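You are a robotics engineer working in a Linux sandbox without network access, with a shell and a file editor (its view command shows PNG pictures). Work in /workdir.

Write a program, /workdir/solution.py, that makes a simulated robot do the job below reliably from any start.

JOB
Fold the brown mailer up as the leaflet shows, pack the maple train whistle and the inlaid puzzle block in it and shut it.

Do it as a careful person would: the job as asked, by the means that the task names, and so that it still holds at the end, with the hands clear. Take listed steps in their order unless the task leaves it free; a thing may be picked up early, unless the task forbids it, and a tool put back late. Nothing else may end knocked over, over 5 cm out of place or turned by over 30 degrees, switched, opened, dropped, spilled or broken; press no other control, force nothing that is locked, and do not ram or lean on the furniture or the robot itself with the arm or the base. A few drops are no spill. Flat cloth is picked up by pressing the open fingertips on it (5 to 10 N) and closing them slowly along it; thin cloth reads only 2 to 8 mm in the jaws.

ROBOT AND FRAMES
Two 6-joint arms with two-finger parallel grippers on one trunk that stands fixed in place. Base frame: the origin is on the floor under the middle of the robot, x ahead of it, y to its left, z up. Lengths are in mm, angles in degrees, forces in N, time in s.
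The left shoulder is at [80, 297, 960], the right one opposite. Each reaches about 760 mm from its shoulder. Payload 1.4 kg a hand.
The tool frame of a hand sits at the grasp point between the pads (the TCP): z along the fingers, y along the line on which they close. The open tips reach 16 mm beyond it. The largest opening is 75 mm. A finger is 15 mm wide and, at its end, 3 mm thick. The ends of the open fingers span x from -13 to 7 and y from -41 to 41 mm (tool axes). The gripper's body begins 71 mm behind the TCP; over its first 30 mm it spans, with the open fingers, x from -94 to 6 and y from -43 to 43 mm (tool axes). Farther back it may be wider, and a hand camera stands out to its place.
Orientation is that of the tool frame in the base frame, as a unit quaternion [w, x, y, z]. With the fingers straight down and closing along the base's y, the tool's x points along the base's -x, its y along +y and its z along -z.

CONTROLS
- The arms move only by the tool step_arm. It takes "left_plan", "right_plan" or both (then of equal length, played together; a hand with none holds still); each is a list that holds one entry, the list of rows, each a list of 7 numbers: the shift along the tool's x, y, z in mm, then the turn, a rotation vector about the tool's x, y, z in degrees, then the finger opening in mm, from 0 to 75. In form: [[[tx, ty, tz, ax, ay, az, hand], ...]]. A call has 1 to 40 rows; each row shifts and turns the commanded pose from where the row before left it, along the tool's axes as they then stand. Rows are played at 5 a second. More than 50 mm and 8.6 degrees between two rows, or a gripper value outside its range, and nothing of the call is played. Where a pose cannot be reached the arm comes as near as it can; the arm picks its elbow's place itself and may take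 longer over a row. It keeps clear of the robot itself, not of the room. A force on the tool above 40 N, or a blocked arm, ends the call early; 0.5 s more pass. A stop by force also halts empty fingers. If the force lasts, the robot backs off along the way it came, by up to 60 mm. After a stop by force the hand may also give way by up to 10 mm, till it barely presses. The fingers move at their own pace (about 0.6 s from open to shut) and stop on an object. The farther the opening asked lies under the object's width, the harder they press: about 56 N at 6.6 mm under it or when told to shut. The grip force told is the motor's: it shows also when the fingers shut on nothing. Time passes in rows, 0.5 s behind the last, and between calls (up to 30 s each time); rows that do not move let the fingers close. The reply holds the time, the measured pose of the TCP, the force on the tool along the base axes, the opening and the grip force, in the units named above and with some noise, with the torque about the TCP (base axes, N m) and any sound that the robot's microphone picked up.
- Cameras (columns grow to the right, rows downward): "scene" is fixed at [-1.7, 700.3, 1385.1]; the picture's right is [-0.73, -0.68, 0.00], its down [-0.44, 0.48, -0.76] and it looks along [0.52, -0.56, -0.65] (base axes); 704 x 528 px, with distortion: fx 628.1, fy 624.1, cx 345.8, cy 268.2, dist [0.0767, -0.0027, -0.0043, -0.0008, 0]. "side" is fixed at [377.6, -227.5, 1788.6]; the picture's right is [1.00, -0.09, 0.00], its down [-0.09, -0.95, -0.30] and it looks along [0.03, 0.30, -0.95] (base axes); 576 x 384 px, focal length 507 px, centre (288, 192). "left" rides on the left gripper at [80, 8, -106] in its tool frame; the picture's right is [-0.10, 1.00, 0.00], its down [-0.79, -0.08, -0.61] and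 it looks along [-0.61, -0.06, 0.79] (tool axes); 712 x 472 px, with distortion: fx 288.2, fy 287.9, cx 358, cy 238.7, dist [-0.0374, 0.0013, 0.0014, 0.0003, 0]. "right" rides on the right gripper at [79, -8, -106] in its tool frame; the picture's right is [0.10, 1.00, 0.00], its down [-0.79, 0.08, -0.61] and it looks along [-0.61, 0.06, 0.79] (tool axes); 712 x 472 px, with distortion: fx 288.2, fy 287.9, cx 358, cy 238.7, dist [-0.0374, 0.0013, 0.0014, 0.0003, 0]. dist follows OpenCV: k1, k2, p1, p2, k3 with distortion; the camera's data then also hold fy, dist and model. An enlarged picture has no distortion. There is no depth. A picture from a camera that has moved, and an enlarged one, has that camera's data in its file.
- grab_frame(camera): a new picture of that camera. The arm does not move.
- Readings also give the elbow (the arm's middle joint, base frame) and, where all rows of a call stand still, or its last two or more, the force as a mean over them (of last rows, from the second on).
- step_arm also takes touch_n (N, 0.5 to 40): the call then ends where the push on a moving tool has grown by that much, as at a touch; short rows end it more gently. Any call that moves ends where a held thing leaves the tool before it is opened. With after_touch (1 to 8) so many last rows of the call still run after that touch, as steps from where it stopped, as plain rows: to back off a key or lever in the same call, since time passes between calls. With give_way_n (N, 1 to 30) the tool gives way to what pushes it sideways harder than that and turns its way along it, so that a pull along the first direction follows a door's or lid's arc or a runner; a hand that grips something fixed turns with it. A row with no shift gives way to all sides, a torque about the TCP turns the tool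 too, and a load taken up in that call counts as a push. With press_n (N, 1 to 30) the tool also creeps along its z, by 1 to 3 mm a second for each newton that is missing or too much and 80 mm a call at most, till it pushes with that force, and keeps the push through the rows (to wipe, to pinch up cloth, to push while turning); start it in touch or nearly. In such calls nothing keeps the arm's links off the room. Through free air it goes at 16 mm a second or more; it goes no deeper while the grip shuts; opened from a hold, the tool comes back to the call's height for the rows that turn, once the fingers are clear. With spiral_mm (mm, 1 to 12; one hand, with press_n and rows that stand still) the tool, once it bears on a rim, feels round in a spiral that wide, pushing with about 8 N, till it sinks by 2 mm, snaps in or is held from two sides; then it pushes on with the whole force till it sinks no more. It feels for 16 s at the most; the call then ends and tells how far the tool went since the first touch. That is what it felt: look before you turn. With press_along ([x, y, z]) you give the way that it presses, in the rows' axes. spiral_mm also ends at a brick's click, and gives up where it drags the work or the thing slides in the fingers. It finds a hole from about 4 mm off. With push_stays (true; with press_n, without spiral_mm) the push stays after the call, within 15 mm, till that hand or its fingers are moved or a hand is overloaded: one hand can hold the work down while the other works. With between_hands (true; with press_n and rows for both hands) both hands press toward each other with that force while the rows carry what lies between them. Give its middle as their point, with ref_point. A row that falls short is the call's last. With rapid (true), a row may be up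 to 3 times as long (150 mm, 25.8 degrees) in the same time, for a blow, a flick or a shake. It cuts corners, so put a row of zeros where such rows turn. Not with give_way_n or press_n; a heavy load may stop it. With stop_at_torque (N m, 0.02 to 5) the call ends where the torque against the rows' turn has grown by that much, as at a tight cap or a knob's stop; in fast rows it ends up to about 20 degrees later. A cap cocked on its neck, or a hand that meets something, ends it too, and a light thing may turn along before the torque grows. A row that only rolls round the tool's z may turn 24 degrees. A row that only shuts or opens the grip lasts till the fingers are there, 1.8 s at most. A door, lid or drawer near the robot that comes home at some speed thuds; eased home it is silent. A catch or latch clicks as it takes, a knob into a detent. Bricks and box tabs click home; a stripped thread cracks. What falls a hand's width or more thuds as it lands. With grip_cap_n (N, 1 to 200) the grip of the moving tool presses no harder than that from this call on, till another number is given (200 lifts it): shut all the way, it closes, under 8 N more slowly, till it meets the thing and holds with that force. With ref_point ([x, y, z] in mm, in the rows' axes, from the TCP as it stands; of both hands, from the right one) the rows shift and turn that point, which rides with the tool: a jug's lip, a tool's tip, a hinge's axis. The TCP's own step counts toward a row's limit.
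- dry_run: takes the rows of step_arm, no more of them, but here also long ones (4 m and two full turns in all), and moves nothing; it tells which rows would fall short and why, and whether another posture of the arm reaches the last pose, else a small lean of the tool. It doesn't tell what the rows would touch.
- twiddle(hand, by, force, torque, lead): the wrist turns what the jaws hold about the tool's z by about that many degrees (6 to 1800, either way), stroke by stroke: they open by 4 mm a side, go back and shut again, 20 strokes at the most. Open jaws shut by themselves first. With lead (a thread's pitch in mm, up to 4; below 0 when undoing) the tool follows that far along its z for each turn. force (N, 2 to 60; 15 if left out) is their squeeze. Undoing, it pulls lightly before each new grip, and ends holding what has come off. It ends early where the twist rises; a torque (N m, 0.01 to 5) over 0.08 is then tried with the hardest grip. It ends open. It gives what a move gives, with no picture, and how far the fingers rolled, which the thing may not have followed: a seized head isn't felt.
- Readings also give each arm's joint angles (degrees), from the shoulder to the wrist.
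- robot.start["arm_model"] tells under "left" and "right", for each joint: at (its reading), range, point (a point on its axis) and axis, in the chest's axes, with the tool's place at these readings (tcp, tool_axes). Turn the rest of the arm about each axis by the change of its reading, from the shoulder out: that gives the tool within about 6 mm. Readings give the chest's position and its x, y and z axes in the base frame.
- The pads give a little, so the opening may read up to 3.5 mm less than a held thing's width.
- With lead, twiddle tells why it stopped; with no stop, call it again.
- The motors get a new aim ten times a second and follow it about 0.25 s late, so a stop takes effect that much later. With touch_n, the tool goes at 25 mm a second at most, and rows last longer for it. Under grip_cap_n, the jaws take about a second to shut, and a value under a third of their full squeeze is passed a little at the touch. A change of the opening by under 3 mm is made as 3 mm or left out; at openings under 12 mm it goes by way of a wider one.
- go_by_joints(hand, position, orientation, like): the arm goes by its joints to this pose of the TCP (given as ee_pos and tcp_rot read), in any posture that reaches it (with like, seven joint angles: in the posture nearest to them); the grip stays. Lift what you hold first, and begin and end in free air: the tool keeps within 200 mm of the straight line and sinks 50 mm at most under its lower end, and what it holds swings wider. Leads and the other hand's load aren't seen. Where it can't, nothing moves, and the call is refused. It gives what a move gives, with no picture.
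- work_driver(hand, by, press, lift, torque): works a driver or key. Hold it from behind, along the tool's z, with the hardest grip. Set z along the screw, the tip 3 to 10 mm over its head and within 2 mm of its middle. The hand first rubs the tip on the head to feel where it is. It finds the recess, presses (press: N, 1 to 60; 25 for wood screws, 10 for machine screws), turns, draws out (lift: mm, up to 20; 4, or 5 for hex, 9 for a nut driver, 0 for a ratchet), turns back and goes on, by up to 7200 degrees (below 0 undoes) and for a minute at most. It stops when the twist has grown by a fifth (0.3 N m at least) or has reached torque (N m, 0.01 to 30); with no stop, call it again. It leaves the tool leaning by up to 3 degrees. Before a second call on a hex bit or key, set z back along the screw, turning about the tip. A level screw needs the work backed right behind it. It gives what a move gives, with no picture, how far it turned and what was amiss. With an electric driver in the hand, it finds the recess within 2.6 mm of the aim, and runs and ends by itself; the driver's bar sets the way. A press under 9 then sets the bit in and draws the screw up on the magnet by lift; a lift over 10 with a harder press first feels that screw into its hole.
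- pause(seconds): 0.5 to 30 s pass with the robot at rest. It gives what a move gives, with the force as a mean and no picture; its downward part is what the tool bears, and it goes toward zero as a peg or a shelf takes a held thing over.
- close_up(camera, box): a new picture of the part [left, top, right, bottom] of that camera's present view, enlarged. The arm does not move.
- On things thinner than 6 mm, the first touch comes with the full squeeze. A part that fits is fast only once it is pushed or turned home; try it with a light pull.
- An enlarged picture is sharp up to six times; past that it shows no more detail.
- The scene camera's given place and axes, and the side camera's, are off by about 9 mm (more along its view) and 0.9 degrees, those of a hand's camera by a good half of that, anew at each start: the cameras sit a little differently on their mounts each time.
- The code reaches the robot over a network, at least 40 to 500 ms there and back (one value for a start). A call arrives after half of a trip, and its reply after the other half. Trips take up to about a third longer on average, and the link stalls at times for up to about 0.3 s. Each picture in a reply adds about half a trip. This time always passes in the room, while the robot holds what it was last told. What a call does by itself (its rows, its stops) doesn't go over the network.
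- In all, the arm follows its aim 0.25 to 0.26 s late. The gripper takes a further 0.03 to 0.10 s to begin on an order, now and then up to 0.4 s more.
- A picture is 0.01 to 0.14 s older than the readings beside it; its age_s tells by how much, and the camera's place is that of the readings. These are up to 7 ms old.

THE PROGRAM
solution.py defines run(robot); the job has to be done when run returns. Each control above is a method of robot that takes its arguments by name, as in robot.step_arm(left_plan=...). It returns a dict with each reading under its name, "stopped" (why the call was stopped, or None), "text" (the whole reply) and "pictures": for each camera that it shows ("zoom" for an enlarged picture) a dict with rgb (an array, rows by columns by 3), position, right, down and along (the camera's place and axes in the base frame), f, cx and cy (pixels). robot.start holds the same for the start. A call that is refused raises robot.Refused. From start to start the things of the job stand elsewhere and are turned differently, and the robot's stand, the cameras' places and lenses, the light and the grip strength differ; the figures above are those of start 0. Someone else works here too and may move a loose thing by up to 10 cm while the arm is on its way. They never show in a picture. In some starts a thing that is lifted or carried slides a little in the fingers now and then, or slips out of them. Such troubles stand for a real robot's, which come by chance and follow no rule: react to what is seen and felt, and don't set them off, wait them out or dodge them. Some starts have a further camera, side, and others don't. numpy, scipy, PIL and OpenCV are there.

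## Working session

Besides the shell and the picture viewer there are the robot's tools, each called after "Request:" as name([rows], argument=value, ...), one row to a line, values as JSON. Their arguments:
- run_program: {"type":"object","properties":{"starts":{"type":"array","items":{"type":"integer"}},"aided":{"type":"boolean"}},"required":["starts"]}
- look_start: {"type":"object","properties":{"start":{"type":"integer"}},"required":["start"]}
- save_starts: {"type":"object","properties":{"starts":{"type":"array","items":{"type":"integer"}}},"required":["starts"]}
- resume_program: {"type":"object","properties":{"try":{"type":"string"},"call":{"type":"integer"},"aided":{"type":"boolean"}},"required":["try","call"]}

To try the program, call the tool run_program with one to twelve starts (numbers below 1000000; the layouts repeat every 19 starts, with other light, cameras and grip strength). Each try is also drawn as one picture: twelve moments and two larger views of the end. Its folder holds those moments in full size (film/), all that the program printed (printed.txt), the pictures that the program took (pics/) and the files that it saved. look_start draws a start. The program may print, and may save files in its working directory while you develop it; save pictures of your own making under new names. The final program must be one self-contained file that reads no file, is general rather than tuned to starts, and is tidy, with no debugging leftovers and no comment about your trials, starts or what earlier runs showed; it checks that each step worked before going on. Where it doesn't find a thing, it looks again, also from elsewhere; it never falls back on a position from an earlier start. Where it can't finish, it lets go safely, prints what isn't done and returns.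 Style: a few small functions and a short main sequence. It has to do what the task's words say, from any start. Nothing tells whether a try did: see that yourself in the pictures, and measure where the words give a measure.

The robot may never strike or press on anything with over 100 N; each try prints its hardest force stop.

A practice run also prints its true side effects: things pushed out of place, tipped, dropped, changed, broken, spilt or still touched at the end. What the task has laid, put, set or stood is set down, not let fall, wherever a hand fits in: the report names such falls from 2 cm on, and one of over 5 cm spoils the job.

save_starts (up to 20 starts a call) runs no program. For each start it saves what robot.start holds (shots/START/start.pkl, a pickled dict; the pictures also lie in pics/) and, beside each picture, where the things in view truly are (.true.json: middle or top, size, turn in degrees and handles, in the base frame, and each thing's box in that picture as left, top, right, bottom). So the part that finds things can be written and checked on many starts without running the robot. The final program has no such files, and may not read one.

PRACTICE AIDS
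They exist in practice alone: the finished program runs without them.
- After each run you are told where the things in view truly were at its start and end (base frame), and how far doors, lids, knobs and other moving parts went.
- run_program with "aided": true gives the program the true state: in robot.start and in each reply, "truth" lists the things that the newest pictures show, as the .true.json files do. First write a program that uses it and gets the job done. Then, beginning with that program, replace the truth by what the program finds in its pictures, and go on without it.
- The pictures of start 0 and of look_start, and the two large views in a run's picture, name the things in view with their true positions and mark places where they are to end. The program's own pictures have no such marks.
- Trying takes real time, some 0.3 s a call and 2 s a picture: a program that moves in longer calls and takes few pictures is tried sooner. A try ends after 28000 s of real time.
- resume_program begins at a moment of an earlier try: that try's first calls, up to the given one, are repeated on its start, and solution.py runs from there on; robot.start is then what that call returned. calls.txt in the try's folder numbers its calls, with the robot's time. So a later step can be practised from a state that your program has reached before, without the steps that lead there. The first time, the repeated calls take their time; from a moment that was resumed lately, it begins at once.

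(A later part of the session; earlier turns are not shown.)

```bash
cd /workdir; cat src/i_pack.py src/j_lid.py src/m_main.py; cat dev/harness.py dev/plan.py dev/build.py; cat solution.py
```

```text
# ---------------------------------------------------------------- packing

def pack_plan(rig, arm, item):
    """Take an item across its width and lay it along a wall of the mailer, leaning away from that wall."""
    lying, width = inverse(rig.belief.place) @ item.pose, item.size[1]

    def stage(centre, heading, leans, favoured, up, opening, touching):
        pitch, flip, lean, tip = grid(range(60, 121, 10), (0, 180), leans, (-10, -5, 0, 5, 10))
        grasps = touch((0, 0, 2.5 - item.size[2] / 2), aim(0, pitch)).tool @ pose(3 * X)
        rise = up + width / 2 * abs(cos_sin(lean)[1]) + (opening < width + 10) * item.size[0] / 2 * abs(cos_sin(tip)[1])
        tools = pose(centre + np.outer(rise, Z), turn(Z, heading) @ turn(X, lean) @ turn(Y, tip) @ turn(Z, flip)) @ grasps
        costs = ((lean - favoured) / 6) ** 2 + ((pitch - 90) / 30) ** 2 + (tip / 7) ** 2 + 1e3 * (opening > width + 10) * abs(tip)
        return Stage(Way(tools, opening, (0, 0, -1.5 * (up == 0))), {}, touching, costs, pitch)

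    heading, away = to_twist(lying)[5], -np.sign(item.spot)
    taking = [stage(lying[:3, 3], heading, range(-15, 16, 3), 0, up, width + 22, ("tray", "table")) for up in (55, 0)]
    laying = [stage(vec(item.spot, arm.side * (60 - item.size[0] / 2), BOARD + item.size[2] / 2), 90, away * np.arange(2, 26, 2),
                    away * 11, up, width + 5, ("table", "floor")) for up in (80, 0)]
    return plan(rig, arm, taking + laying)


def pick_up(rig, arm, item, above, around):
    """Grip an item as it is seen to lie from just above it, and lift it; gives the waypoint at which it was taken."""
    lying = item.pose
    travel(rig, arm, above)
    rig.settle(arm)
    if not rig.spot(rig.picture(arm.name), item, lying[:3, 3], 30):
        raise Astray
    change = to_twist(inverse(lying) @ item.pose)
    change[5] = wrapped(change[5], 180)
    log("item", change, item.score)
    if np.linalg.norm(change) > 30:
        raise Astray
    around = around.within(lying @ from_twist(change) @ inverse(lying))
    rig.move({arm: [around.shifted(28 * Z)]}, pace=10)
    rig.settle(arm)
    rig.move({arm: [around]}, pace=6, rest=2)
    rig.st("around", arm)
    if apply(arm.tool, FINGERTIP)[2] < apply(around.tool, FINGERTIP)[2] + 9:
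        rig.move({arm: [replace(around, opening=0)]}, rest=5, grip_cap_n=200)
    rig.st("grip", arm)
    if abs(arm.width - item.size[1] + 1) > 4:
        rig.move({arm: [around, around.shifted(55 * Z)]}, pace=10)
        raise Astray
    rig.move({arm: [replace(around.shifted(30 * Z), opening=0)]}, pace=10)
    held = inverse(around.tool) @ item.pose
    arm.load = np.array([(*apply(held, (x * item.size[0], 0, 0)), 20) for x in (-0.4, -0.2, 0.2, 0.4)])
    return around


def set_down(rig, arm, laid):
    """Lower the held item till it rests, and draw the opened fingers off it."""
    arm.load = arm.load[:0]
    rig.move({arm: [replace(way, opening=0) for way in (laid.shifted(55 * Z), laid.shifted(10 * Z), laid)]}, pace=8, rest=3)
    rig.st("laid", arm)
    rig.move({arm: [replace(laid, push=(0, 0, 0))]}, rest=4)
    rig.move({arm: [laid.shifted(-25 * laid.tool[:3, 2]), laid.shifted(80 * Z)]}, pace=8)


def pack(rig, item):
    """Put an item into the mailer; if the mailer turns out to have moved, put the item back."""
    find(rig, item, *[each.pose[:3, 3] for each in (item, rig.tray) if each.pose is not None])
    if is_packed(rig, item):
        return
    found = min((pack_plan(rig, arm, item) for arm in rig.arms.values()), key=lambda each: each.cost)
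    log("pack", found.arm.name, np.round(found.spares), found.cost)
    if found.cost > 300:
        raise Unfinished(f"the {item.name} is out of reach")
    arm, (above, around, over, laid) = found.arm, found.ways
    park(rig, rig.other(arm))
    taken = pick_up(rig, arm, item, above.within(rig.belief.place), around.within(rig.belief.place))
    try:
        approach(rig, replace(found, ways=[replace(over, opening=0)]))
    except (Astray, Unfinished):
        travel(rig, arm, replace(taken.shifted(55 * Z), opening=0))
        set_down(rig, arm, taken)
        raise
    set_down(rig, arm, laid.within(rig.belief.place))
    rig.spot(rig.picture(arm.name), item, apply(rig.belief.place, item.spot * X), 50)
    rig.belief.expect()


def is_packed(rig, item):
    return item.pose is not None and (abs(apply(inverse(rig.belief.place), item.pose[:3, 3])[:2]) < (48, 70)).all()


def pack_items(rig):
    move_to(rig, 380, 65, -30)
    rig.mark("turned")
    for item in rig.items:
        insist(rig, f"the {item.name} is not in the mailer", lambda: is_packed(rig, item), pack, item)
# ---------------------------------------------------------------- the lid

BENT = 35               # a flap that stands at more than this has been folded
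CAGE = 39.0             # the opening at which the fingertips keep the tuck folded while they ride on its corner
TUCKED = 116.0          # here the tuck meets the wings; folded no farther, it springs back against the front wall


def crease_frame(name, angles):
    """A frame on a panel's crease that rides with its parent: x toward the unfolded panel, z the way that it folds."""
    panel = PANELS[name]
    return panel_pose(panel.parent, angles) @ pose(panel.hinge, axes_from(Z, np.cross(Z, panel.axis)))


def rolling_stages(rig, name, tilt, flip, along, radius, moment, farthest):
    """One fingertip bends a flap of the lid on over, while the other comes round behind the lid."""
    fingers = -between(X, Y, tilt)
    rotation, crease = axes_from(fingers, flip[:, None] * np.cross(Z, fingers)), crease_frame(name, rig.belief.angles)
    start = rig.belief[name]

    def stage(fold, back=0, press=0):
        outward = between(-Z, X, fold)
        tips = radius * between(X, Z, fold) + 2 * outward + np.outer(along, Y) - back * fingers
        opening = radius * cos_sin(max(fold, 90))[1] + np.interp(fold, (90, 150, 175), (18, 6, -2))
        ways = touch(tips, rotation, opening, flip, -press * outward).within(crease)
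        touching = (name, "lid") if fold > 100 else (name,)
        return Stage(ways, {name: np.clip(fold, start, 175)}, touching, (tilt / 60) ** 2, np.arange(len(tilt)))

    folds = np.linspace(start, farthest, 8)
    presses = moment / radius * np.minimum(0.25 + 0.4 * np.arange(8), 1) * (folds < 150)
    return [stage(start - 25, 25), stage(start - 25), *map(stage, folds, 0 * folds, presses)]


def roll(rig, arm, ways):
    """Go through the waypoints that roll a flap over, with the other hand braced against them."""
    holder = rig.other(arm)
    held = holder.way
    for way in ways:
        braced = replace(held, push=-way.push, at=apply(inverse(held.tool) @ way.tool, FINGERTIP))
        rig.move({arm: [way], holder: [braced]}, pace=10)
    rig.st("roll", arm, holder)


def flatten_plan(rig, arm):
    tilt, flip, along = grid(range(-40, 41, 10), (1, -1), -arm.side * vec(178, 190))
    return plan(rig, arm, rolling_stages(rig, f"{arm.name} wing", tilt, flip, along, 32, 110, 176))


def flatten(rig, arm):
    """Fold a wing flat onto the lid and keep both squeezed."""
    found = flatten_plan(rig, arm)
    log("flatten", np.round(found.spares), found.cost)
    roll(rig, arm, approach(rig, found)[1:])
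    rig.call("pause", seconds=25)
    rig.belief.expect({f"{arm.name} wing": 172}, 3)


def unroll(rig, arm):
    """Open the fingers that squeeze a wing, so that it springs back clear of them."""
    held = Way(arm.tool, 0)
    inward = np.sign(held.tool[:3, 1] @ (rig.belief.place @ panel_pose("lid", rig.belief.angles))[:3, 2]) * held.tool[:3, 1]
    for opening, shift in ((25, 3), (50, 14), (75, 26)):
        rig.move({arm: [replace(held.shifted(shift * inward), opening=opening)]}, pace=6, rest=2)
    rig.move({arm: [arm.way.shifted(-back * held.tool[:3, 2]) for back in (35, 70)]}, pace=8)
    rig.belief.expect({f"{arm.name} wing": 104})
    rig.st("unrolled", arm)


def release(rig, arm):
    """Let go of the mailer, whether the fingers squeeze a wing onto the lid or pinch a single panel."""
    if arm.width > 4:
        unroll(rig, arm)
    else:
        let_go(rig, arm, back=85)


def back_up(rig, arm):
    """Set the shut fingers behind the back wall, so that the mailer cannot slide away from the other hand."""
    def stage(back):
        return stylus_stage("back", rig.belief.angles, (104, arm.side * 15), arm.side * Y, (10, 20, 30, 40), (25, 35, 45, 55), back, 0)

    found = plan(rig, arm, [stage(50), stage(0)])
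    log("back up", np.round(found.spares), found.cost)
    near, there = (way.within(rig.belief.place) for way in found.ways)
    travel(rig, arm, near)
    rig.settle(arm)
    rig.move({arm: [there]}, pace=8)
    return near


def close_plan(rig, arm):
    """The fingers roll the tuck over and ride on its corner with the lid, till it is inside the front wall."""
    tilt, flip, along = grid(range(-30, 31, 10), (1, -1), (-25, 0, 25))

    def stage(lid, lag, opening, tip, finger, press, prop=0, up=0):
        fingers = -between(X, Y, tilt) @ turn(Y, lag).T
        rotation = axes_from(fingers, flip[:, None] * np.cross(turn(Y, lag) @ Z, fingers))
        angles = {**rig.belief.angles, "lid": lid, "tuck": 100}
        ways = touch(tip + np.outer(along, Y), rotation, opening, finger * flip, (-prop, 0, press))
        ways = ways.within(pose(up * Z) @ crease_frame("tuck", angles))
        return Stage(ways, angles, ("tuck", "lid"), (along / 40) ** 2, np.arange(len(tilt)))

    def riding(lid, lag):
        radius = ((CAGE + 2) * cos_sin(lag)[0] - 2.9) / cos_sin(TUCKED)[1]
        return stage(lid, lag, CAGE, radius * between(X, Z, TUCKED) + 2 * between(-Z, X, TUCKED), 1, 2, np.interp(lid, (0, 40), (7.5, 9.5)))

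    lids, on_lid = np.linspace(rig.belief["lid"], 72, 8), vec(-36, 0, -1.5)
    return plan(rig, arm, [*rolling_stages(rig, "tuck", tilt, flip, along, 34, 200, TUCKED),
                           *map(riding, lids, np.interp(lids, (0, 30, 72), (0, 22, 42))),
                           stage(74, 66, 50, on_lid, -1, 2), stage(80, 80, 50, on_lid, -1, 3),
                           stage(90, 90, 50, on_lid, -1, 12), stage(90, 90, 50, on_lid, -1, 0, up=60)])


def close_lid(rig, arm):
    rig.mark("close")
    found, holder = close_plan(rig, arm), rig.other(arm)
    log("close", np.round(found.spares), found.cost)
    ways = approach(rig, found)
    roll(rig, arm, ways[1:10])
    rig.move({arm: [ways[10]], holder: [replace(holder.way, push=(0, 0, 0))]}, pace=8, rest=3)
    rig.st("vee", arm, holder)
    if rig.crease("tuck", TUCKED) < 95:
        let_go(rig, arm, back=70)
        raise Astray
    unroll(rig, holder)
    away = back_up(rig, holder)
    behind = holder.way
    for way in ways[11:]:
        rig.move({arm: [way], holder: [replace(behind, push=way.push * (-0.6, -0.6, 0))]}, pace=8, rest=2)
        rig.st("close", arm, holder)
    rig.move({holder: [away]}, pace=15)
    rig.belief.expect({"lid": 90, "tuck": 90})


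def steadied(rig, arm, step, *arguments):
    """The next move toward a step of one hand's, for which the other hand has to hold the lid."""
    holder = rig.other(arm)
    if not holder.holds and rig.belief[f"{holder.name} wing"] < BENT:
        pinch(rig, clamp_plan(rig, holder))
    elif not holder.holds:
        flatten(rig, holder)
    elif arm.holds:
        release(rig, arm)
    else:
        step(rig, arm, *arguments)


def bend_flaps(rig):
    move_to(rig, 383, 65, 0)
    rig.mark("placed")
    for arm, name, farthest in ((rig.left, "left wing", 120), (rig.right, "right wing", 120), (rig.right, "tuck", 82)):
        insist(rig, f"the lid's {name} does not stay bent", lambda: rig.belief[name] > BENT, steadied, arm, bend, name, farthest, tries=7)


def shut_lid(rig):
    insist(rig, "the lid is not shut", lambda: rig.belief["lid"] > 84, steadied, rig.left, close_lid, tries=6)
# ---------------------------------------------------------------- the job

STEPS = {"find the blank": get_bearings, "raise the back and front walls": raise_walls, "fold the ears in": fold_ears,
         "roll the side walls over": fold_sides, "pack the whistle and the block": pack_items,
         "bend the lid's wings and tuck": bend_flaps, "shut the lid": shut_lid}


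def clear_hands(rig):
    for arm in rig.arms.values():
        if arm.holds:
            release(rig, arm)
    for arm in rig.arms.values():
        with suppress(Unfinished):
            park(rig, arm)


def run(robot):
    rig, to_do = Rig(robot), list(STEPS)
    try:
        while to_do:
            STEPS[to_do[0]](rig)
            rig.mark(STEPS[to_do[0]].__name__)
            to_do.pop(0)
        print("The mailer is folded, packed and shut.")
    except Unfinished as failure:
        print(f"Stopped, because {failure}. Not done: {', '.join(to_do)}.")
    clear_hands(rig)
"""dev harness round the core: logging, truth, marks for resume"""
import traceback,sys,os,re,pickle,copy,builtins,glob,time
sys.path.insert(0,'/workdir/dev')
import core
from core import *
import model, geo
np.set_printoptions(precision=1,suppress=True,linewidth=190)
def log(*a):
    with open('log.txt','a') as f: builtins.print(*a,file=f)
core.log=log
def say(*a): log(*a); builtins.print(*a)
TRUE={'front wall':'front','back wall':'back','lid':'lid','tuck flap':'tuck'}
SHORT={'front':'F','back':'B','lid':'lid','tuck':'tuck'}
for s,k in (('left','L'),('right','R')):
    for a,b_,c in (('outer wall','outer','O'),('wall top','rim','T'),('inner wall','inner','I'),('front ear','front ear','f'),('back ear','back ear','b'),('lid wing','wing','W')):
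        TRUE[f'{s} {a}']=f'{s} {b_}'; SHORT[f'{s} {b_}']=k+c
def tied(a):
    a={k:a.get(k,0.) for k in FOLDED_BY}
    for s in HAND.values(): a[s+' inner']=(a[s+' inner']+a.pop(s+' rim'))/2
    return a
class Dev(Rig):
    watch=0; touching=(); gauge=np.zeros(3); fit=(0,0)
    def __init__(s,robot):
        super().__init__(robot); s.n=0; s.truth={}; s.marks={}; s.note(robot.start); s.t=0; s.keep=[]
    def note(s,r):
        for t in r.get('truth',[]) or []: s.truth[t['name'].replace('brown mailer ','')]=t
    def call(s,control,**k):
        s.n+=1
        if s.robot is None:
            grips=any(fr.name in('pinch','flatten','pack') for fr in traceback.extract_stack()) and not any(fr.name=='travel' for fr in traceback.extract_stack())
            for a in s.arms.values():
                a.joints=a.goal; a.reading=linkage(a.side,a.goal)[2]
                if a.opening or f'{a.name}_plan' in k and (a.width>2 or grips): a.width=a.opening or 2*grips
            if sys._getframe(3).f_code.co_name in('fold_side','latch'):
                a=sys._getframe(3).f_locals['arm']; a.width=a.opening or 8
            fr=sys._getframe()
            while fr and fr.f_code.co_name not in('pack',): fr=fr.f_back
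            if fr and 'arm' in fr.f_locals and fr.f_locals['arm'].opening==0: fr.f_locals['arm'].width=fr.f_locals['item'].size[1]-1
            if any(fr.name in('latch',) for fr in traceback.extract_stack()): s.clicks+=.2
            return {'stopped':None,'text':''}
        r=super().call(control,**k)
        if r.get('stopped')=='refused': log('REFUSED',s.n,r['text']); s.n-=1; return r
        s.note(r); s.t=r.get('time',s.t)
        with open('trace.txt','a') as f:
            for a in s.arms.values():
                if f'{a.name}_plan' in k:
                    q=np.delete(r[f'{a.name}_joint angles'],2)
                    builtins.print(s.n,[fr.name for fr in traceback.extract_stack()][-5:-3],a.name[0],'goal',a.goal,'cmd',a.command-a.goal,'got',a.joints-a.goal,'real',q-a.joints,'F',a.force.round(),'T',r[f'{a.name}_wrist_torque'],f'w{a.width:.0f}',file=f)
        if control not in('grab_frame','close_up'):
            for l in r['text'].split('\n'):
                if l.strip() and not re.match(r'(time|stops so far|left_|right_|chest|(left|right) joints allow)',l): log('   >>',s.n,l[:260])
        return r
    def picture(s,camera):
        if s.robot is None: return
        p=super().picture(camera)
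        os.makedirs('obs',exist_ok=True)
        data={k:v for k,v in p.data.items() if k!='rgb'}
        pickle.dump(dict(n=s.n,camera=camera,why=sys._getframe(1).f_code.co_name,data=data,reading={a.side:a.reading for a in s.arms.values()},width={a.side:a.width for a in s.arms.values()},load={a.side:a.load for a in s.arms.values()},belief=copy.deepcopy(s.belief),truth=copy.deepcopy(s.truth)),open(f'obs/{s.n:03d}.pkl','wb'))
        return p
    def move(s,paths,*a,**k):
        worst=(99,); cur={arm:arm.way for arm in s.arms.values()}; low=(99,)
        for leg in range(max(map(len,paths.values()))):
            nxt={arm:(paths[arm][min(leg,len(paths[arm])-1)] if arm in paths else cur[arm]) for arm in cur}
            for arm in paths:
                q=arm.joints_for(nxt[arm].tool); low=min(low,(round(joint_margin(q)),leg,arm.name,q.round().tolist()))
            if np.linalg.norm(nxt[s.left].tool[:3,3]-nxt[s.right].tool[:3,3])<330 and (leg%2==0 or leg==max(map(len,paths.values()))-1):
                worst=min(worst,(round(model.arm_gap(nxt[s.left].tool,nxt[s.left].opening,nxt[s.right].tool,nxt[s.right].opening)),leg))
            cur=nxt
        for arm in paths:
            g=min(model.body_gap(arm.name,w.tool) for w in paths[arm][::2]+paths[arm][-1:])
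            if g<5: log('!! platform',s.n+1,arm.name,round(g))
        for arm in paths:
            if s.watch:
                g=s.gaps(arm,paths[arm][-1],s.watch); g={k:v for k,v in g.items() if k not in s.touching}
                if g: log('!! near',s.n+1,arm.name,g)
        if worst[0]<8: log('!! hands gap',s.n+1,worst)
        if low[0]<0: log('!! reach',s.n+1,low)
        return super().move(paths,*a,**k)
    def settle(s,*arms,**k):
        super().settle(*arms,**k)
        if s.robot is not None:
            for a in arms:
                with open('trim.txt','a') as f: builtins.print(a.side,*a.goal.round(2),*(a.command-a.joints).round(2),*a.heading.round(2),file=f)
    def true_angles(s): return {TRUE[k]:t['now'] for k,t in s.truth.items() if k in TRUE}
    def true_place(s):
        m=s.truth['brown mailer']; return vec(*m['centre'][:2],wrapped(m['yaw']+90,180))
    def state(s):
        if 'brown mailer' not in s.truth: return ''
        a=s.true_angles(); m=s.truth['brown mailer']
        box=[k for k in FOLDED_BY if k not in('lid','tuck') and 'wing' not in k]
        for side in HAND.values():
            if 78<a.get(side+' rim',0)<92 and abs(a[side+' rim']+a[side+' inner']-180)<3: a[side+' rim']=a[side+' inner']=90
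        if all(abs(a.get(k,0)-90)<5 for k in('front','back')): a['front']=a['back']=90.01
        if all(abs(a.get(k,0)-90)<5 for k in box): a={k:v for k,v in a.items() if k not in box}
        for side in HAND.values():
            mine=[k for k in box if k.startswith(side)]
            if all(abs(a.get(k,0)-90)<5 for k in mine): a={k:v for k,v in a.items() if k not in mine}
        return ' '.join(f'{SHORT[k]}={a[k]:.0f}' for k in FOLDED_BY if abs(a.get(k,0))>2.5 and a[k]!=90.01)+f" | {s.true_place()} z{m['centre'][2]:.0f} t{m.get('tilt')}"
    def tip(s,arm,finger=0): return apply(inverse(s.belief.place)@arm.tool,FINGERTIP+finger*(arm.width/2+1)*Y)
    def st(s,tag,*arms,finger=0):
        log(f'[{s.n}] {tag}',*[f'{a.name[0]}{s.tip(a,finger)} F{(s.belief.place[:3,:3].T@a.force).round().astype(int)} w{a.width:.0f}/{getattr(a,"squeeze",0):.0f}' for a in arms],s.state())
    def mark(s,name):
        if name=='get_bearings' and s.truth: s.set_gauge()
        s.marks[name]=pickle.dumps({k:v for k,v in s.__dict__.items() if k not in('robot','marks')})
        pickle.dump(s.marks,open('marks.pkl','wb')); log('MARK',name,s.n,f't={s.t:.0f}',s.state(),time.strftime('%H:%M'))
    def believed(s):
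        a=s.belief.angles; return ' '.join(f'{SHORT[k]}={a[k]:.0f}' for k in s.belief.free if abs(a[k])>3.5)+f" | {s.belief['place'].round()}"
    def wrong(s,lim=6):
        if 'brown mailer' not in s.truth: return ''
        a=tied(s.true_angles()); e=s.belief['place']-s.true_place()-s.gauge
        return (f'!! off {e} ' if abs(e).max()>4 else '')+' '.join(f"?{SHORT[k]}={s.belief[k]:.0f}/{a[k]:.0f}" for k in HINGES if abs(s.belief[k]-a[k])>lim)
    def sync_items(s):
        for it,n in zip(s.items,('maple train whistle','inlaid puzzle block')):
            t=s.truth.get(n)
            if t: it.pose=pose(vec(*t['centre']),turn(Z,t['yaw']))
    def study(s,pictures):
        if s.robot is None:
            for k in HINGES: s.belief.reset(k,s.belief[k],.05)
            return True
        ok=super().study(pictures); log(f'[{s.n}] t={s.t:.0f}','seen' if ok else '!! UNSEEN',f'{s.fit[0]/max(s.fit[1],1):.2f}',s.believed(),s.wrong()); return ok
    def learn(s,*a):
        return s.robot is None or super().learn(*a)
    def glance(s,arm):
        if s.robot is None: return
        before=s.tip(arm)
        try: super().glance(arm)
        except Astray: log(f'[{s.n}] !! ASTRAY glance',s.fit[0].round(),s.fit[1].round(),s.wrong()); raise
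        log(f'[{s.n}] glance {s.fit[0]:.0f}/{s.fit[1]:.0f}',s.tip(arm)-before,s.wrong())
    def crease(s,hinge,expected):
        a=expected if s.robot is None else super().crease(hinge,expected); log(f'[{s.n}] crease',hinge,round(a)); return a
    def spot(s,picture,thing,near,reach):
        if s.robot is None:
            thing.score=1
            if sys._getframe(1).f_code.co_name=='pack': thing.pose=pose(near)
            return True
        before=thing.pose; ok=super().spot(picture,thing,near,reach)
        if thing is not s.tray or before is None or np.linalg.norm(before[:2,3]-thing.pose[:2,3])>15:
            log(f'[{s.n}] spot',thing.name,f'{thing.score:.2f}',*((thing.pose[:2,3],round(to_twist(thing.pose)[5])) if ok else ('!! not seen',)))
        return ok
    def set_gauge(s): s.gauge=s.belief['place']-s.true_place(); log('gauge',s.gauge)
    def gaps(s,arm,way=None,lim=8):
        M=arm.tool if way is None else way.tool
        return model.box_gaps(M,arm.width if way is None else way.opening,{SHORT[k]:v for k,v in s.belief.angles.items()},s.belief.place,arm.name,lim)
def resume(robot,run,name):
    marks=pickle.load(open(glob.glob(f'/workdir/runs/{run}*')[0]+'/marks.pkl','rb'))
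    s=Dev.__new__(Dev); s.__dict__.update(pickle.loads(marks[name])); s.robot=robot; s.marks={name:marks[name]}; s.far_end=getattr(s,'far_end',710); s.near_end=getattr(s,'near_end',200)
    for a in s.arms.values() if robot else ():
        before=a.reading; a.read(robot.start) if 'left_ee_pos' in robot.start else None
        if abs(before-a.reading).max()>1: say('RESUME MISMATCH',a.name,before[:3,3],a.reading[:3,3])
    return s
def steps(rig,first='get_bearings',last='shut_lid'):
    names=[f.__name__ for f in STEPS.values()]
    for n in names[names.index(first):names.index(last)+1]: getattr(core,n)(rig); rig.mark(n)
def guarded(rig,*steps):
    try:
        for step in steps: step(rig)
        say('DONE',rig.state() or rig.believed())
    except Unfinished as e: say('UNFINISHED',e,rig.state() or rig.believed()); clear_hands(rig)
"""offline feasibility helpers"""
import sys; sys.path.insert(0,'/workdir/dev')
from harness import *
LAY=[(315,253,-24),(330,99,-13),(371,273,8),(468,237,37),(332,276,16),(389,175,-37),(397,57,-13),(264,111,3),(329,240,22),(409,166,8),(467,205,32),(356,51,-6),(367,205,-21),(299,222,-5),(303,160,7),(418,30,4),(325,108,4),(472,242,-39),(276,164,26)]
def PL(x,y,h): return pose((x,y,TABLE),turn(Z,h))
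FLAT={k:0. for k in HINGES}
E0=np.zeros(15)
def margin(side,tool): return joint_margin(readings_for(side,tool,E0))
_c={}
def cloud(g):
    g=round(g)
    if g not in _c:
        P=model.gripper_parts(g); _c[g]=(np.vstack([P['f+'][::3],P['f-'][::3]]),np.vstack([P[k][::2] for k in model.BODY]))
    return _c[g]
def dist(name,M,pts):
    L=apply(inverse(M),pts); d2=outside_by(name,L); dz=abs(L[:,2]-1.5)-1.5
    return np.where((d2<0)&(dz<0),np.maximum(d2,dz),np.hypot(np.maximum(d2,0),np.maximum(dz,0))).min()
def gaps(tool,g,ang,touching=()):
    "tool in box frame"
    f,b=(apply(tool,c) for c in cloud(g)); al=np.vstack([f,b]); out={'table':al[:,2].min()}
    for k,M in panel_poses(np.eye(4),ang).items(): out[k]=dist(k,M,b if k in touching else al)
    return out
def worst(d): k=min(d,key=d.get); return round(d[k]),SHORT.get(k,k)
def platform(tool):
    body=apply(tool,[(8,0,16),(100,0,-120),(-44,0,-190)]+[(x,y,-80) for x in(-94,6) for y in(-64,64)])
    return np.maximum(body[:,0]-160,body[:,2]-872).min()
def grasp(sx,side,r,d,phi,flip):
    c,s=cos_sin(phi)
    return pose((sx*(59+r),side*(95+d),1.5),axes_from(-vec(sx*c,side*s,0),flip*vec(sx*s,-side*c,0)))
class FakeRobot:
    start=pickle.load(open('/workdir/shots/9/start.pkl','rb'))
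def blank_rig(place=(400,180,0),**angles):
    rig=Dev(FakeRobot); rig.robot=None; rig.far_end=2000; rig.belief.reset('place',place,.1); rig.gauge=np.zeros(3)
    rig.tray.pose=pose((486,-243,TABLE+11),turn(Z,5))
    for a in rig.arms.values():
        a.joints=PARKED.copy(); a.restart(); a.unsure=False
    for k,v in angles.items(): rig.belief.reset({v:k for k,v in SHORT.items()}[k],v,.1)
    return rig
def why(rig,arm,stages,p):
    out=[]
    for st,w in zip(stages,p.ways):
        pl=rig.belief.place if st.place is None else st.place; r=Room(rig,arm,pl,st.angles,st.touching); w=w.within(pl); s=r.spare(w)
        q=arm.joints_for(w.tool); m=np.minimum(q-JOINT_LOW,JOINT_HIGH-q); d={**r.last,f'j{m.argmin()+1}':m.min()-5,'plat':ease(arm,w)-4.99}; k=min(d,key=d.get)
        out.append(f'{s:.0f}{SHORT.get(k,k)[:4]}')
    return ' '.join(out)
"""concatenate src/*.py into dev/core.py (and, with 'final', solution.py)"""
import glob,sys
def build():
    text='\n\n'.join(open(f).read() for f in sorted(glob.glob('/workdir/src/[a-z]_*.py')))
    open('/workdir/dev/core.py','w').write(text); return text
if __name__=='__main__':
    t=build()
    if 'final' in sys.argv: open('/workdir/solution.py','w').write(t)
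    print(t.count('\n'),'lines')
import sys; sys.path.insert(0,'/workdir/dev')
from plan import *
def run(robot):
    guarded(Dev(robot),steps)
```

```bash
cd /workdir/runs; for d in 068_*; do echo "== $d"; grep -E "^---|!!|MARK|>>|crease" $d/log.txt | grep -v "heard: click, click" | cut -c1-110 | tr '\n' ';' | sed 's/--- //g; s/raise_wall //g; s/MARK/\n  M/g' | cut -c1-420; echo; done 2>&1 | head -120
```

```text
== 068_start1900

  M get_bearings 35 t=116  06:13;back;back;back;back;back;
  M back 132 t=470  06:17;front;front;front;
  M raise_walls 187 t=684  06:19;drag [385. 205.   0.];fold_ear right front;take_hold left;fold_ear right back;fold_ear right back;fold_ear left front;take_hold right;take_hold right;fold_ear left back;
  M fold_ears 307 t=1170  06:26;fold_side left 2;
  M squeezed left 328 t=1221  06:27;
  M side left 352 t=1290  06:28;fold_side right 4;take_hold left;
  M squeezed right 384 t=1380  06:30;
  M side right 407 t=1450  06:31;
  M fold_sides 407 t=1450  06:31;drag [380.  65. -30.];
  M turned 425 t=1518  06:31;pack whistle;pack puzzle block;
  M pack_items 493 t=1715  06:33;drag [383.  90.   0.];
  M placed 511 t=1776  06:34;steadied left <function bend at 0x7f73db572200> left wing 120;steadied left <function bend at 0x7f73db572200> left wing 120;steadied right <function bend at 0x7f73db572200> right wing 120;steadied right <function bend at 0x7f73db572200> right wing 120;steadied right <function bend at 0x7f73db572200> right wing 120;steadied right <function bend at 0x7f73db572200> tuck 82;
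  M bend_flaps 599 t=2115  06:39;steadied left <function close_lid at 0x7f73db573f60>;steadied left <function close_lid at 0x7f73db573f60>;steadied left <function close_lid at 0x7f73db573f60>;
  M close 623 t=2192  06:40;[642] crease tuck 116;
  M shut_lid 673 t=2309  06:42;

== 068_start1904
!! platform 28 left 4;
  M get_bearings 36 t=117  06:13;back;back;back;back;back;back;back;
  M back 164 t=562  06:17;front;front;front;front;!! reach 230 (-1, 0, 'left', [-30.0, 66.0, 64.0, 88.0, 60.0, 28.0]);
  M raise_walls 238 t=836  06:20;drag [385. 230.   0.];fold_ear right front;take_hold left;fold_ear right back;fold_ear right back;fold_ear left front;take_hold right;take_hold right;fold_ear left back;
  M fold_ears 356 t=1325  06:27;fold_side left 2;
  M squeezed left 376 t=1376  06:28;   >> 391 left hand out of reach, approached as far as the arm can: row 1 (row 1: the arm would meet the robot;fold_side left 2;take_hold right;
  M squeezed left 424 t=1505  06:30;   >> 438 left hand out of reach, approached as far as the arm can: row 1 (row 1: the arm would meet the robot;fold_side left 2;take_hold right;
  M squeezed left 479 t=1652  06:32;
  M side left 501 t=1721  06:34;fold_side right 4;take_hold left;
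  M squeezed right 531 t=1810  06:35;
  M side right 552 t=1873  06:36;
  M fold_sides 552 t=1873  06:36;drag [380. 105. -30.];
  M turned 573 t=1943  06:36;pack whistle;pack puzzle block;!! reach 633 (-7, 0, 'right', [52.0, 73.0, 23.0, 76.0, 83.0, -12.0]);!! reach 635 (-16, 1, 'right', [52.0, 75.0, 14.0, 83.0, 83.0, -12.0]);[636] spot puzzle block 0.38 !! not seen;pack puzzle block;[647] spot puzzle block 0.30 !! not seen;[649] spot puzzle block -0.00 !! not seen;[651] spot puzzle block 0.22 !! not seen;[653] spot puzzle block 0.24 !! not se
  M pack_items 665 t=2199  06:39;drag [383. 110.   0.];
  M placed 682 t=2258  06:39;steadied left <function bend at 0x7ff0eaa4a200> left wing 120;steadied left <function bend at 0x7ff0eaa4a200> left wing 120;steadied right <function bend at 0x7ff0eaa4a200> right wing 120;steadied right <function bend at 0x7ff0eaa4a200> right wing 120;steadied right <function bend at 0x7ff0eaa4a200> right wing 120;steadied right <function bend at 0x7ff0eaa4a200> tuck 82;
  M bend_flaps 772 t=2600  06:44;steadied left <function close_lid at 0x7ff0eaa4bf60>;steadied left <function close_lid at 0x7ff0eaa4bf60>;steadied left <function close_lid at 0x7ff0eaa4bf60>;
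  M close 798 t=2679  06:45;[817] crease tuck 115;
  M shut_lid 846 t=2794  06:46;

== 068_start1905

  M get_bearings 35 t=119  06:13;back;back;back;back;back;back;
  M back 149 t=529  06:17;front;front;front;front;!! reach 219 (-3, 0, 'left', [-19.0, 67.0, 60.0, 90.0, 59.0, 19.0]);
  M raise_walls 227 t=807  06:20;drag [385. 195.   0.];fold_ear right front;take_hold left;fold_ear right back;fold_ear right back;fold_ear left front;take_hold right;take_hold right;fold_ear left back;
  M fold_ears 352 t=1300  06:27;fold_side left 2;
  M squeezed left 374 t=1353  06:28;
  M side left 397 t=1420  06:29;fold_side right 4;take_hold left;
  M squeezed right 427 t=1507  06:31;
  M side right 451 t=1574  06:32;
  M fold_sides 451 t=1574  06:32;drag [380.  65. -30.];
  M turned 472 t=1644  06:32;pack whistle;pack puzzle block;
  M pack_items 544 t=1834  06:34;drag [383.  65.   0.];
  M placed 564 t=1896  06:35;steadied left <function bend at 0x7f4b00962200> left wing 120;steadied left <function bend at 0x7f4b00962200> left wing 120;steadied right <function bend at 0x7f4b00962200> right wing 120;steadied right <function bend at 0x7f4b00962200> right wing 120;steadied right <function bend at 0x7f4b00962200> right wing 120;steadied right <function bend at 0x7f4b00962200> tuck 82;
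  M bend_flaps 649 t=2231  06:40;steadied left <function close_lid at 0x7f4b00963f60>;steadied left <function close_lid at 0x7f4b00963f60>;steadied left <function close_lid at 0x7f4b00963f60>;
  M close 675 t=2310  06:41;[694] crease tuck 48;steadied left <function close_lid at 0x7f4b00963f60>;
  M close 701 t=2365  06:42;[720] crease tuck 117;
  M shut_lid 751 t=2480  06:43;

== 068_start1909

  M get_bearings 35 t=115  06:13;back;back;back;back;back;back;
  M back 152 t=511  06:17;front;front;front;front;front;
  M raise_walls 242 t=836  06:20;drag [385. 195.   0.];fold_ear right front;take_hold left;fold_ear right back;fold_ear left front;take_hold right;take_hold right;fold_ear left back;fold_ear left back;
  M fold_ears 363 t=1313  06:27;fold_side left 2;
  M squeezed left 384 t=1364  06:28;
  M side left 404 t=1426  06:28;fold_side right 4;take_hold left;
  M squeezed right 433 t=1512  06:30;
  M side right 453 t=1572  06:31;
  M fold_sides 453 t=1572  06:31;drag [380.  65. -30.];
  M turned 472 t=1640  06:32;pack whistle;pack puzzle block;
  M pack_items 538 t=1827  06:34;drag [383.  65.   0.];
  M placed 556 t=1887  06:34;steadied left <function bend at 0x7fa43f2da200> left wing 120;steadied left <function bend at 0x7fa43f2da200> left wing 120;steadied right <function bend at 0x7fa43f2da200> right wing 120;steadied right <function bend at 0x7fa43f2da200> right wing 120;steadied right <function bend at 0x7fa43f2da200> right wing 120;steadied right <function bend at 0x7fa43f2da200> tuck 82;
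  M bend_flaps 648 t=2229  06:39;steadied left <function close_lid at 0x7fa43f2dbf60>;steadied left <function close_lid at 0x7fa43f2dbf60>;steadied left <function close_lid at 0x7fa43f2dbf60>;
  M close 674 t=2308  06:40;[693] crease tuck 112;
  M shut_lid 724 t=2422  06:42;

== 068_start1911

  M get_bearings 37 t=124  06:13;back;back;back;back;back;
  M back 129 t=458  06:17;front;front;front;!! reach 179 (-1, 0, 'left', [-19.0, 65.0, 66.0, 88.0, 60.0, 24.0]);
  M raise_walls 187 t=673  06:19;drag [385. 195.   0.];fold_ear right front;take_hold left;fold_ear right back;fold_ear left front;take_hold right;take_hold right;fold_ear left back;
  M fold_ears 294 t=1087  06:25;fold_side left 2;
  M squeezed left 317 t=1140  06:26;
  M side left 339 t=1205  06:27;fold_side right 4;take_hold left;
  M squeezed right 367 t=1288  06:28;
  M side right 387 t=1348  06:29;
  M fold_sides 387 t=1348  06:29;drag [380.  65. -30.];
  M turned 407 t=1416  06:30;pack whistle;pack puzzle block;
  M pack_items 474 t=1595  06:32;drag [383.  65.   0.];
  M placed 493 t=1656  06:32;steadied left <function bend at 0x7efe15ff6200> left wing 120;steadied left <function bend at 0x7efe15ff6200> left wing 120;steadied right <function bend at 0x7efe15ff6200> right wing 120;steadied right <function bend at 0x7efe15ff6200> right wing 120;steadied right <function bend at 0x7efe15ff6200> right wing 120;steadied right <function bend at 0x7efe15ff6200> tuck 82;
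  M bend_flaps 581 t=1994  06:38;steadied left <function close_lid at 0x7efe15ff7f60>;steadied left <function close_lid at 0x7efe15ff7f60>;steadied left <function close_lid at 0x7efe15ff7f60>;
  M close 606 t=2072  06:39;[623] crease tuck 118;
  M shut_lid 654 t=2183  06:40;

== 068_start1912

  M get_bearings 35 t=118  06:13;back;back;back;back;back;back;
  M back 150 t=516  06:17;front;front;front;front;front;front;front;front;front;
  M raise_walls 312 t=1067  06:22;drag [385. 195.   0.];fold_ear right front;take_hold left;fold_ear right back;fold_ear left front;take_hold right;take_hold right;fold_ear left back;
  M fold_ears 419 t=1481  06:29;fold_side left 2;
  M squeezed left 442 t=1534  06:30;
  M side left 466 t=1603  06:31;fold_side right 4;take_hold left;
  M squeezed right 498 t=1691  06:32;
  M side right 518 t=1752  06:33;
  M fold_sides 518 t=1752  06:33;drag [380.  75. -30.];
  M turned 537 t=1820  06:34;pack whistle;pack puzzle block;[582] !! ASTRAY glance 36.0 191.0 ;pack puzzle block;
  M pack_items 624 t=2069  06:36;drag [383.  75.   0.];
  M placed 644 t=2129  06:37;steadied left <function bend at 0x7fb2f2a1a200> left wing 120;steadied left <function bend at 0x7fb2f2a1a200> left wing 120;steadied right <function bend at 0x7fb2f2a1a200> right wing 120;steadied right <function bend at 0x7fb2f2a1a200> right wing 120;steadied right <function bend at 0x7fb2f2a1a200> right wing 120;steadied right <function bend at 0x7fb2f2a1a200> tuck 82;
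  M bend_flaps 729 t=2460  06:42;steadied left <function close_lid at 0x7fb2f2a1bf60>;steadied left <function close_lid at 0x7fb2f2a1bf60>;steadied left <function close_lid at 0x7fb2f2a1bf60>;
  M close 754 t=2537  06:43;[771] crease tuck 118;
  M shut_lid 803 t=2650  06:44;

== 068_start1914

  M get_bearings 37 t=124  06:13;back;back;back;back;back;
  M back 139 t=484  06:16;front;front;front;front;!! reach 207 (-2, 0, 'left', [-22.0, 64.0, 68.0, 89.0, 55.0, 26.0]);
  M raise_walls 215 t=767  06:19;drag [385. 195.   0.];fold_ear right front;take_hold left;fold_ear right back;fold_ear right back;fold_ear left front;take_hold right;take_hold right;fold_ear left back;
  M fold_ears 337 t=1273  06:26;fold_side left 2;
  M squeezed left 360 t=1329  06:27;fold_side left 2;
  M squeezed left 389 t=1407  06:29;
  M side left 411 t=1473  06:30;fold_side right 4;take_hold left;
```

View /workdir/runs/068_start1912/film.png

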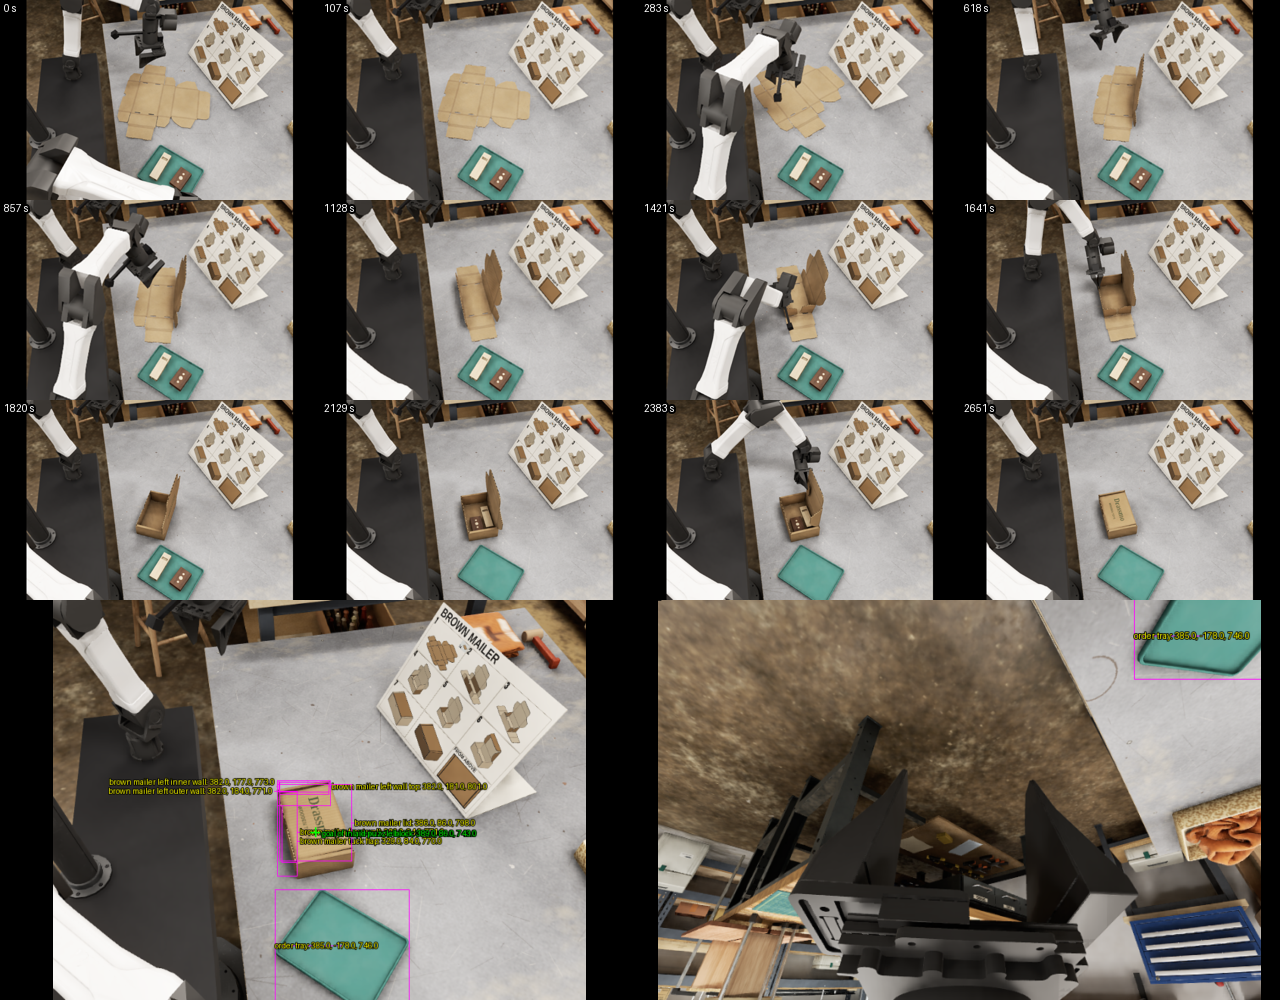

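```bash
cd /workdir/runs; sed -n '/MARK fold_ears/,/MARK side left/p' 068_start1904/log.txt | cut -c1-330; echo; sed -n '/MARK turned/,/MARK pack_items/p' 068_start1904/log.txt | cut -c1-200
```

```text
MARK fold_ears 356 t=1325  06:27
--- fold_side left 2
[358] glance 175/203 [ 0.4 -0.4  0.2] 
pinch left [32.  4.  4.  1.  4.] 2.5
[362] shut l[41.3 94.7 34. ] F[-2  0  1] w2/58 
[363] beyond l[30.8 95.9 28.5] F[-1  0  5] w2/58 
[366] away l[ 3.5 94.4 63.6] F[2 0 0] w32/0 
side [10. 11. 19. 18. 26. 29. 23. 13. 11. 13. 12. 15. 15. 10. 15.] 2.4043453485260975
[368] glance 190/205 [-0.1 -2.2 -0.3] 
[373] under l[ -0.7 205.2  11.1] F[ 2  2 -2] w0/44 
[375] over l[ 2.6 74.3 59.7] F[1 1 2] w57/1 
[376] shut l[-5.6 92.3 13.8] F[ 2 -1 -4] w8/58 r[-64.3 -40.3  26.3] F[-1 -2  4] w2/58 
MARK squeezed left 376 t=1376  06:28
[382] regrip l[-2.8 96.2 26.2] F[ 1 -1  0] w8/58 
[384] away r[-61.4 -71.2  56.2] F[ 2  2 -1] w32/0 
[386] lean 0 l[-5.9 97.  24.6] F[1 0 4] w8/58 
[387] lean 2 l[-6.7 96.4 23.1] F[2 0 9] w9/58 
[388] lean 4 l[-8.3 96.8 22.3] F[ 1  2 13] w9/58 
[389] lean 6 l[-9.1 97.8 21.8] F[ 3  1 13] w10/58 
[390] lean 8 l[-10.3  98.1  21.4] F[ 3  1 14] w11/58 
   >> 391 left hand out of reach, approached as far as the arm can: row 1 (row 1: the arm would meet the robot's body; short by 4.0 mm and 2.0 degrees)
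[394] away l[-32.2 103.5 101.2] F[1 0 0] w38/0 
resync left [-0.6  0.4  0.2 -0.2 -0.6 -0.7]
[403] t=1449 seen 0.67 F=84 B=81 LO=52 LI=58 Lf=96 Lb=90 Rf=92 Rb=90 | [375. 238.   4.] 
--- fold_side left 2
--- take_hold right
[405] glance 121/189 [ 1.8 -1.9 -0.7] 
pinch right [16. 12. 11.] 0.3
[412] shut r[-59.9 -33.7  35.2] F[-3 -3  1] w3/58 
[417] t=1486 seen 0.73 F=88 B=80 LO=52 LI=58 Lf=96 Lb=90 Rf=92 Rb=90 | [373. 237.   4.] 
side [21. 25. 15. 13. 14. 14. 13. 13. 15. 16. 16. 15. 15. 14. 15.] 1.9673956640673729
[419] glance 248/386 [-0.  -0.6  0.1] 
[421] under l[  1.6 114.6  57.8] F[1 0 0] w62/0 
[423] over l[ 0.5 82.2 57.7] F[2 1 0] w50/1 
[424] shut l[-4.4 96.4 14.6] F[ 1  0 -5] w8/58 r[-59.8 -33.1  33.2] F[-2 -2  5] w3/58 
MARK squeezed left 424 t=1505  06:30
[429] regrip l[-4.3 96.6 25.9] F[-1  1  0] w8/58 
[431] away r[-59.7 -65.3  60.9] F[ 2  4 -2] w33/0 
[433] lean 0 l[-7.8 94.1 23.1] F[-1  0  7] w8/58 
[434] lean 2 l[-9.2 95.  21.7] F[-2  1 12] w9/58 
[435] lean 4 l[-10.5  95.3  21. ] F[ 0  2 16] w9/58 
[436] lean 6 l[-11.   95.9  20.5] F[ 0  2 19] w10/58 
[437] lean 8 l[-11.7  96.4  20.2] F[ 0  2 20] w11/58 
   >> 438 left hand out of reach, approached as far as the arm can: row 1 (row 1: the arm would meet the robot's body; short by 4.0 mm and 2.0 degrees)
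[441] away l[-36.1  95.6  98.5] F[ 0 -1 -1] w38/0 
resync left [-0.3  0.3  0.6 -0.5 -0.4 -0.3]
[450] t=1576 seen 0.71 F=82 B=81 LO=52 LI=58 Lf=96 Lb=90 Rf=92 Rb=90 | [362. 229.   7.] 
--- fold_side left 2
--- take_hold right
[453] glance 114/175 [ 1.5 -1.4 -1. ] 
pinch right [16. 12. 11.] 0.3
[460] shut r[-61.  -34.   32.7] F[-3 -3  1] w2/58 
[465] t=1614 seen 0.73 F=88 B=80 LO=52 LI=57 Lf=96 Lb=89 Rf=92 Rb=91 | [358. 229.   7.] 
[471] t=1632 seen 0.70 F=89 B=79 LO=52 LI=58 Lf=96 Lb=89 Rf=91 Rb=91 | [380. 232.   1.] 
side [19. 26. 16. 15. 16. 16. 15. 15. 12. 13. 13. 12. 16. 15. 16.] 1.9030080752788898
[473] glance 240/372 [ 0.3 -0.7  0.1] 
[476] under l[  1.  113.9  56.8] F[ 2  2 -2] w62/0 
[478] over l[-2.9 81.8 56.9] F[0 0 0] w50/0 
[479] shut l[-2.4 96.7 14.8] F[ 1  0 -5] w8/53 r[-57.8 -34.7  31.1] F[-1 -2  4] w2/58 
MARK squeezed left 479 t=1652  06:32
[481] regrip l[-4.4 97.2 25.7] F[1 0 0] w8/57 
[483] away r[-54.4 -70.3  57.2] F[0 0 0] w32/0 
[485] lean 0 l[-11.8  96.7  23.2] F[-1  0  5] w8/58 
[486] lean 2 l[-13.2  96.6  22. ] F[-1  2  9] w9/58 
[487] lean 4 l[-14.3  97.1  20.5] F[-1  3 11] w9/58 
[488] lean 6 l[-14.2  97.8  20. ] F[-1  3 14] w10/58 
[489] lean 8 l[-14.5  98.4  19.8] F[-1  4 16] w12/58 
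   >> 490 heard: click, click
[490] lean 10 l[-14.6  99.   19.4] F[-2  3 18] w13/59 
[493] away l[-37.9  92.8  98.5] F[-1 -2 -2] w38/0 
[501] t=1721 seen 0.61 F=89 B=85 LO=89 LI=90 Lf=96 Lb=89 Rf=92 Rb=90 | [377. 229.   0.] 
MARK side left 501 t=1721  06:34

MARK turned 573 t=1943  06:36
--- pack whistle
[575] spot whistle 0.98 [ 456.9 -177.9] -11
pack right [44. 12.  0.  0.] 15.479081111039873
[581] spot whistle 0.99 [ 458.  -178.7] -11
item [ 1.2 -0.6  0.   0.   0.   0.1] 0.99046856
[587] around r[ 200.  -213.3    4.3] F[0 0 1] w53/0 
[588] grip r[ 199.4 -214.5    3.1] F[-1 -1  1] w31/57 
[592] glance 60/78 [2.1 2.  0.2] 
[598] laid r[33.7 -8.4 16.4] F[ 0 -1  1] w31/57 
[601] spot whistle 0.97 [413.1  87.2] 59
[610] t=2041 seen 0.64  | [385. 107. -29.] 
--- pack puzzle block
[612] spot puzzle block 0.88 [482.4 -90. ] -18
pack right [15.  8.  3.  1.] 13.864640802733119
[618] spot puzzle block 0.86 [486.4 -96.3] -19
item [ 5.8 -4.7  0.   0.   0.  -1.1] 0.8613501
[622] around r[ 185.5 -128.5    3.6] F[0 1 1] w70/0 
[623] grip r[ 184.4 -129.6    2.5] F[-3 -3  1] w47/58 
[627] glance 23/118 [0. 0. 0.] 
!! reach 633 (-7, 0, 'right', [52.0, 73.0, 23.0, 76.0, 83.0, -12.0])
[633] laid r[-16.6 -25.8  14.2] F[ 0 -1  0] w47/58 
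!! reach 635 (-16, 1, 'right', [52.0, 75.0, 14.0, 83.0, 83.0, -12.0])
[636] spot puzzle block 0.38 !! not seen
[645] t=2135 seen 0.63  | [385. 107. -29.] 
--- pack puzzle block
[647] spot puzzle block 0.30 !! not seen
[649] spot puzzle block -0.00 !! not seen
[651] spot puzzle block 0.22 !! not seen
[653] spot puzzle block 0.24 !! not seen
[655] spot puzzle block 0.22 !! not seen
[657] spot puzzle block 0.62 [359.2  97.4] 61
[665] t=2199 seen 0.65  | [385. 107. -29.] 
MARK pack_items 665 t=2199  06:39
```

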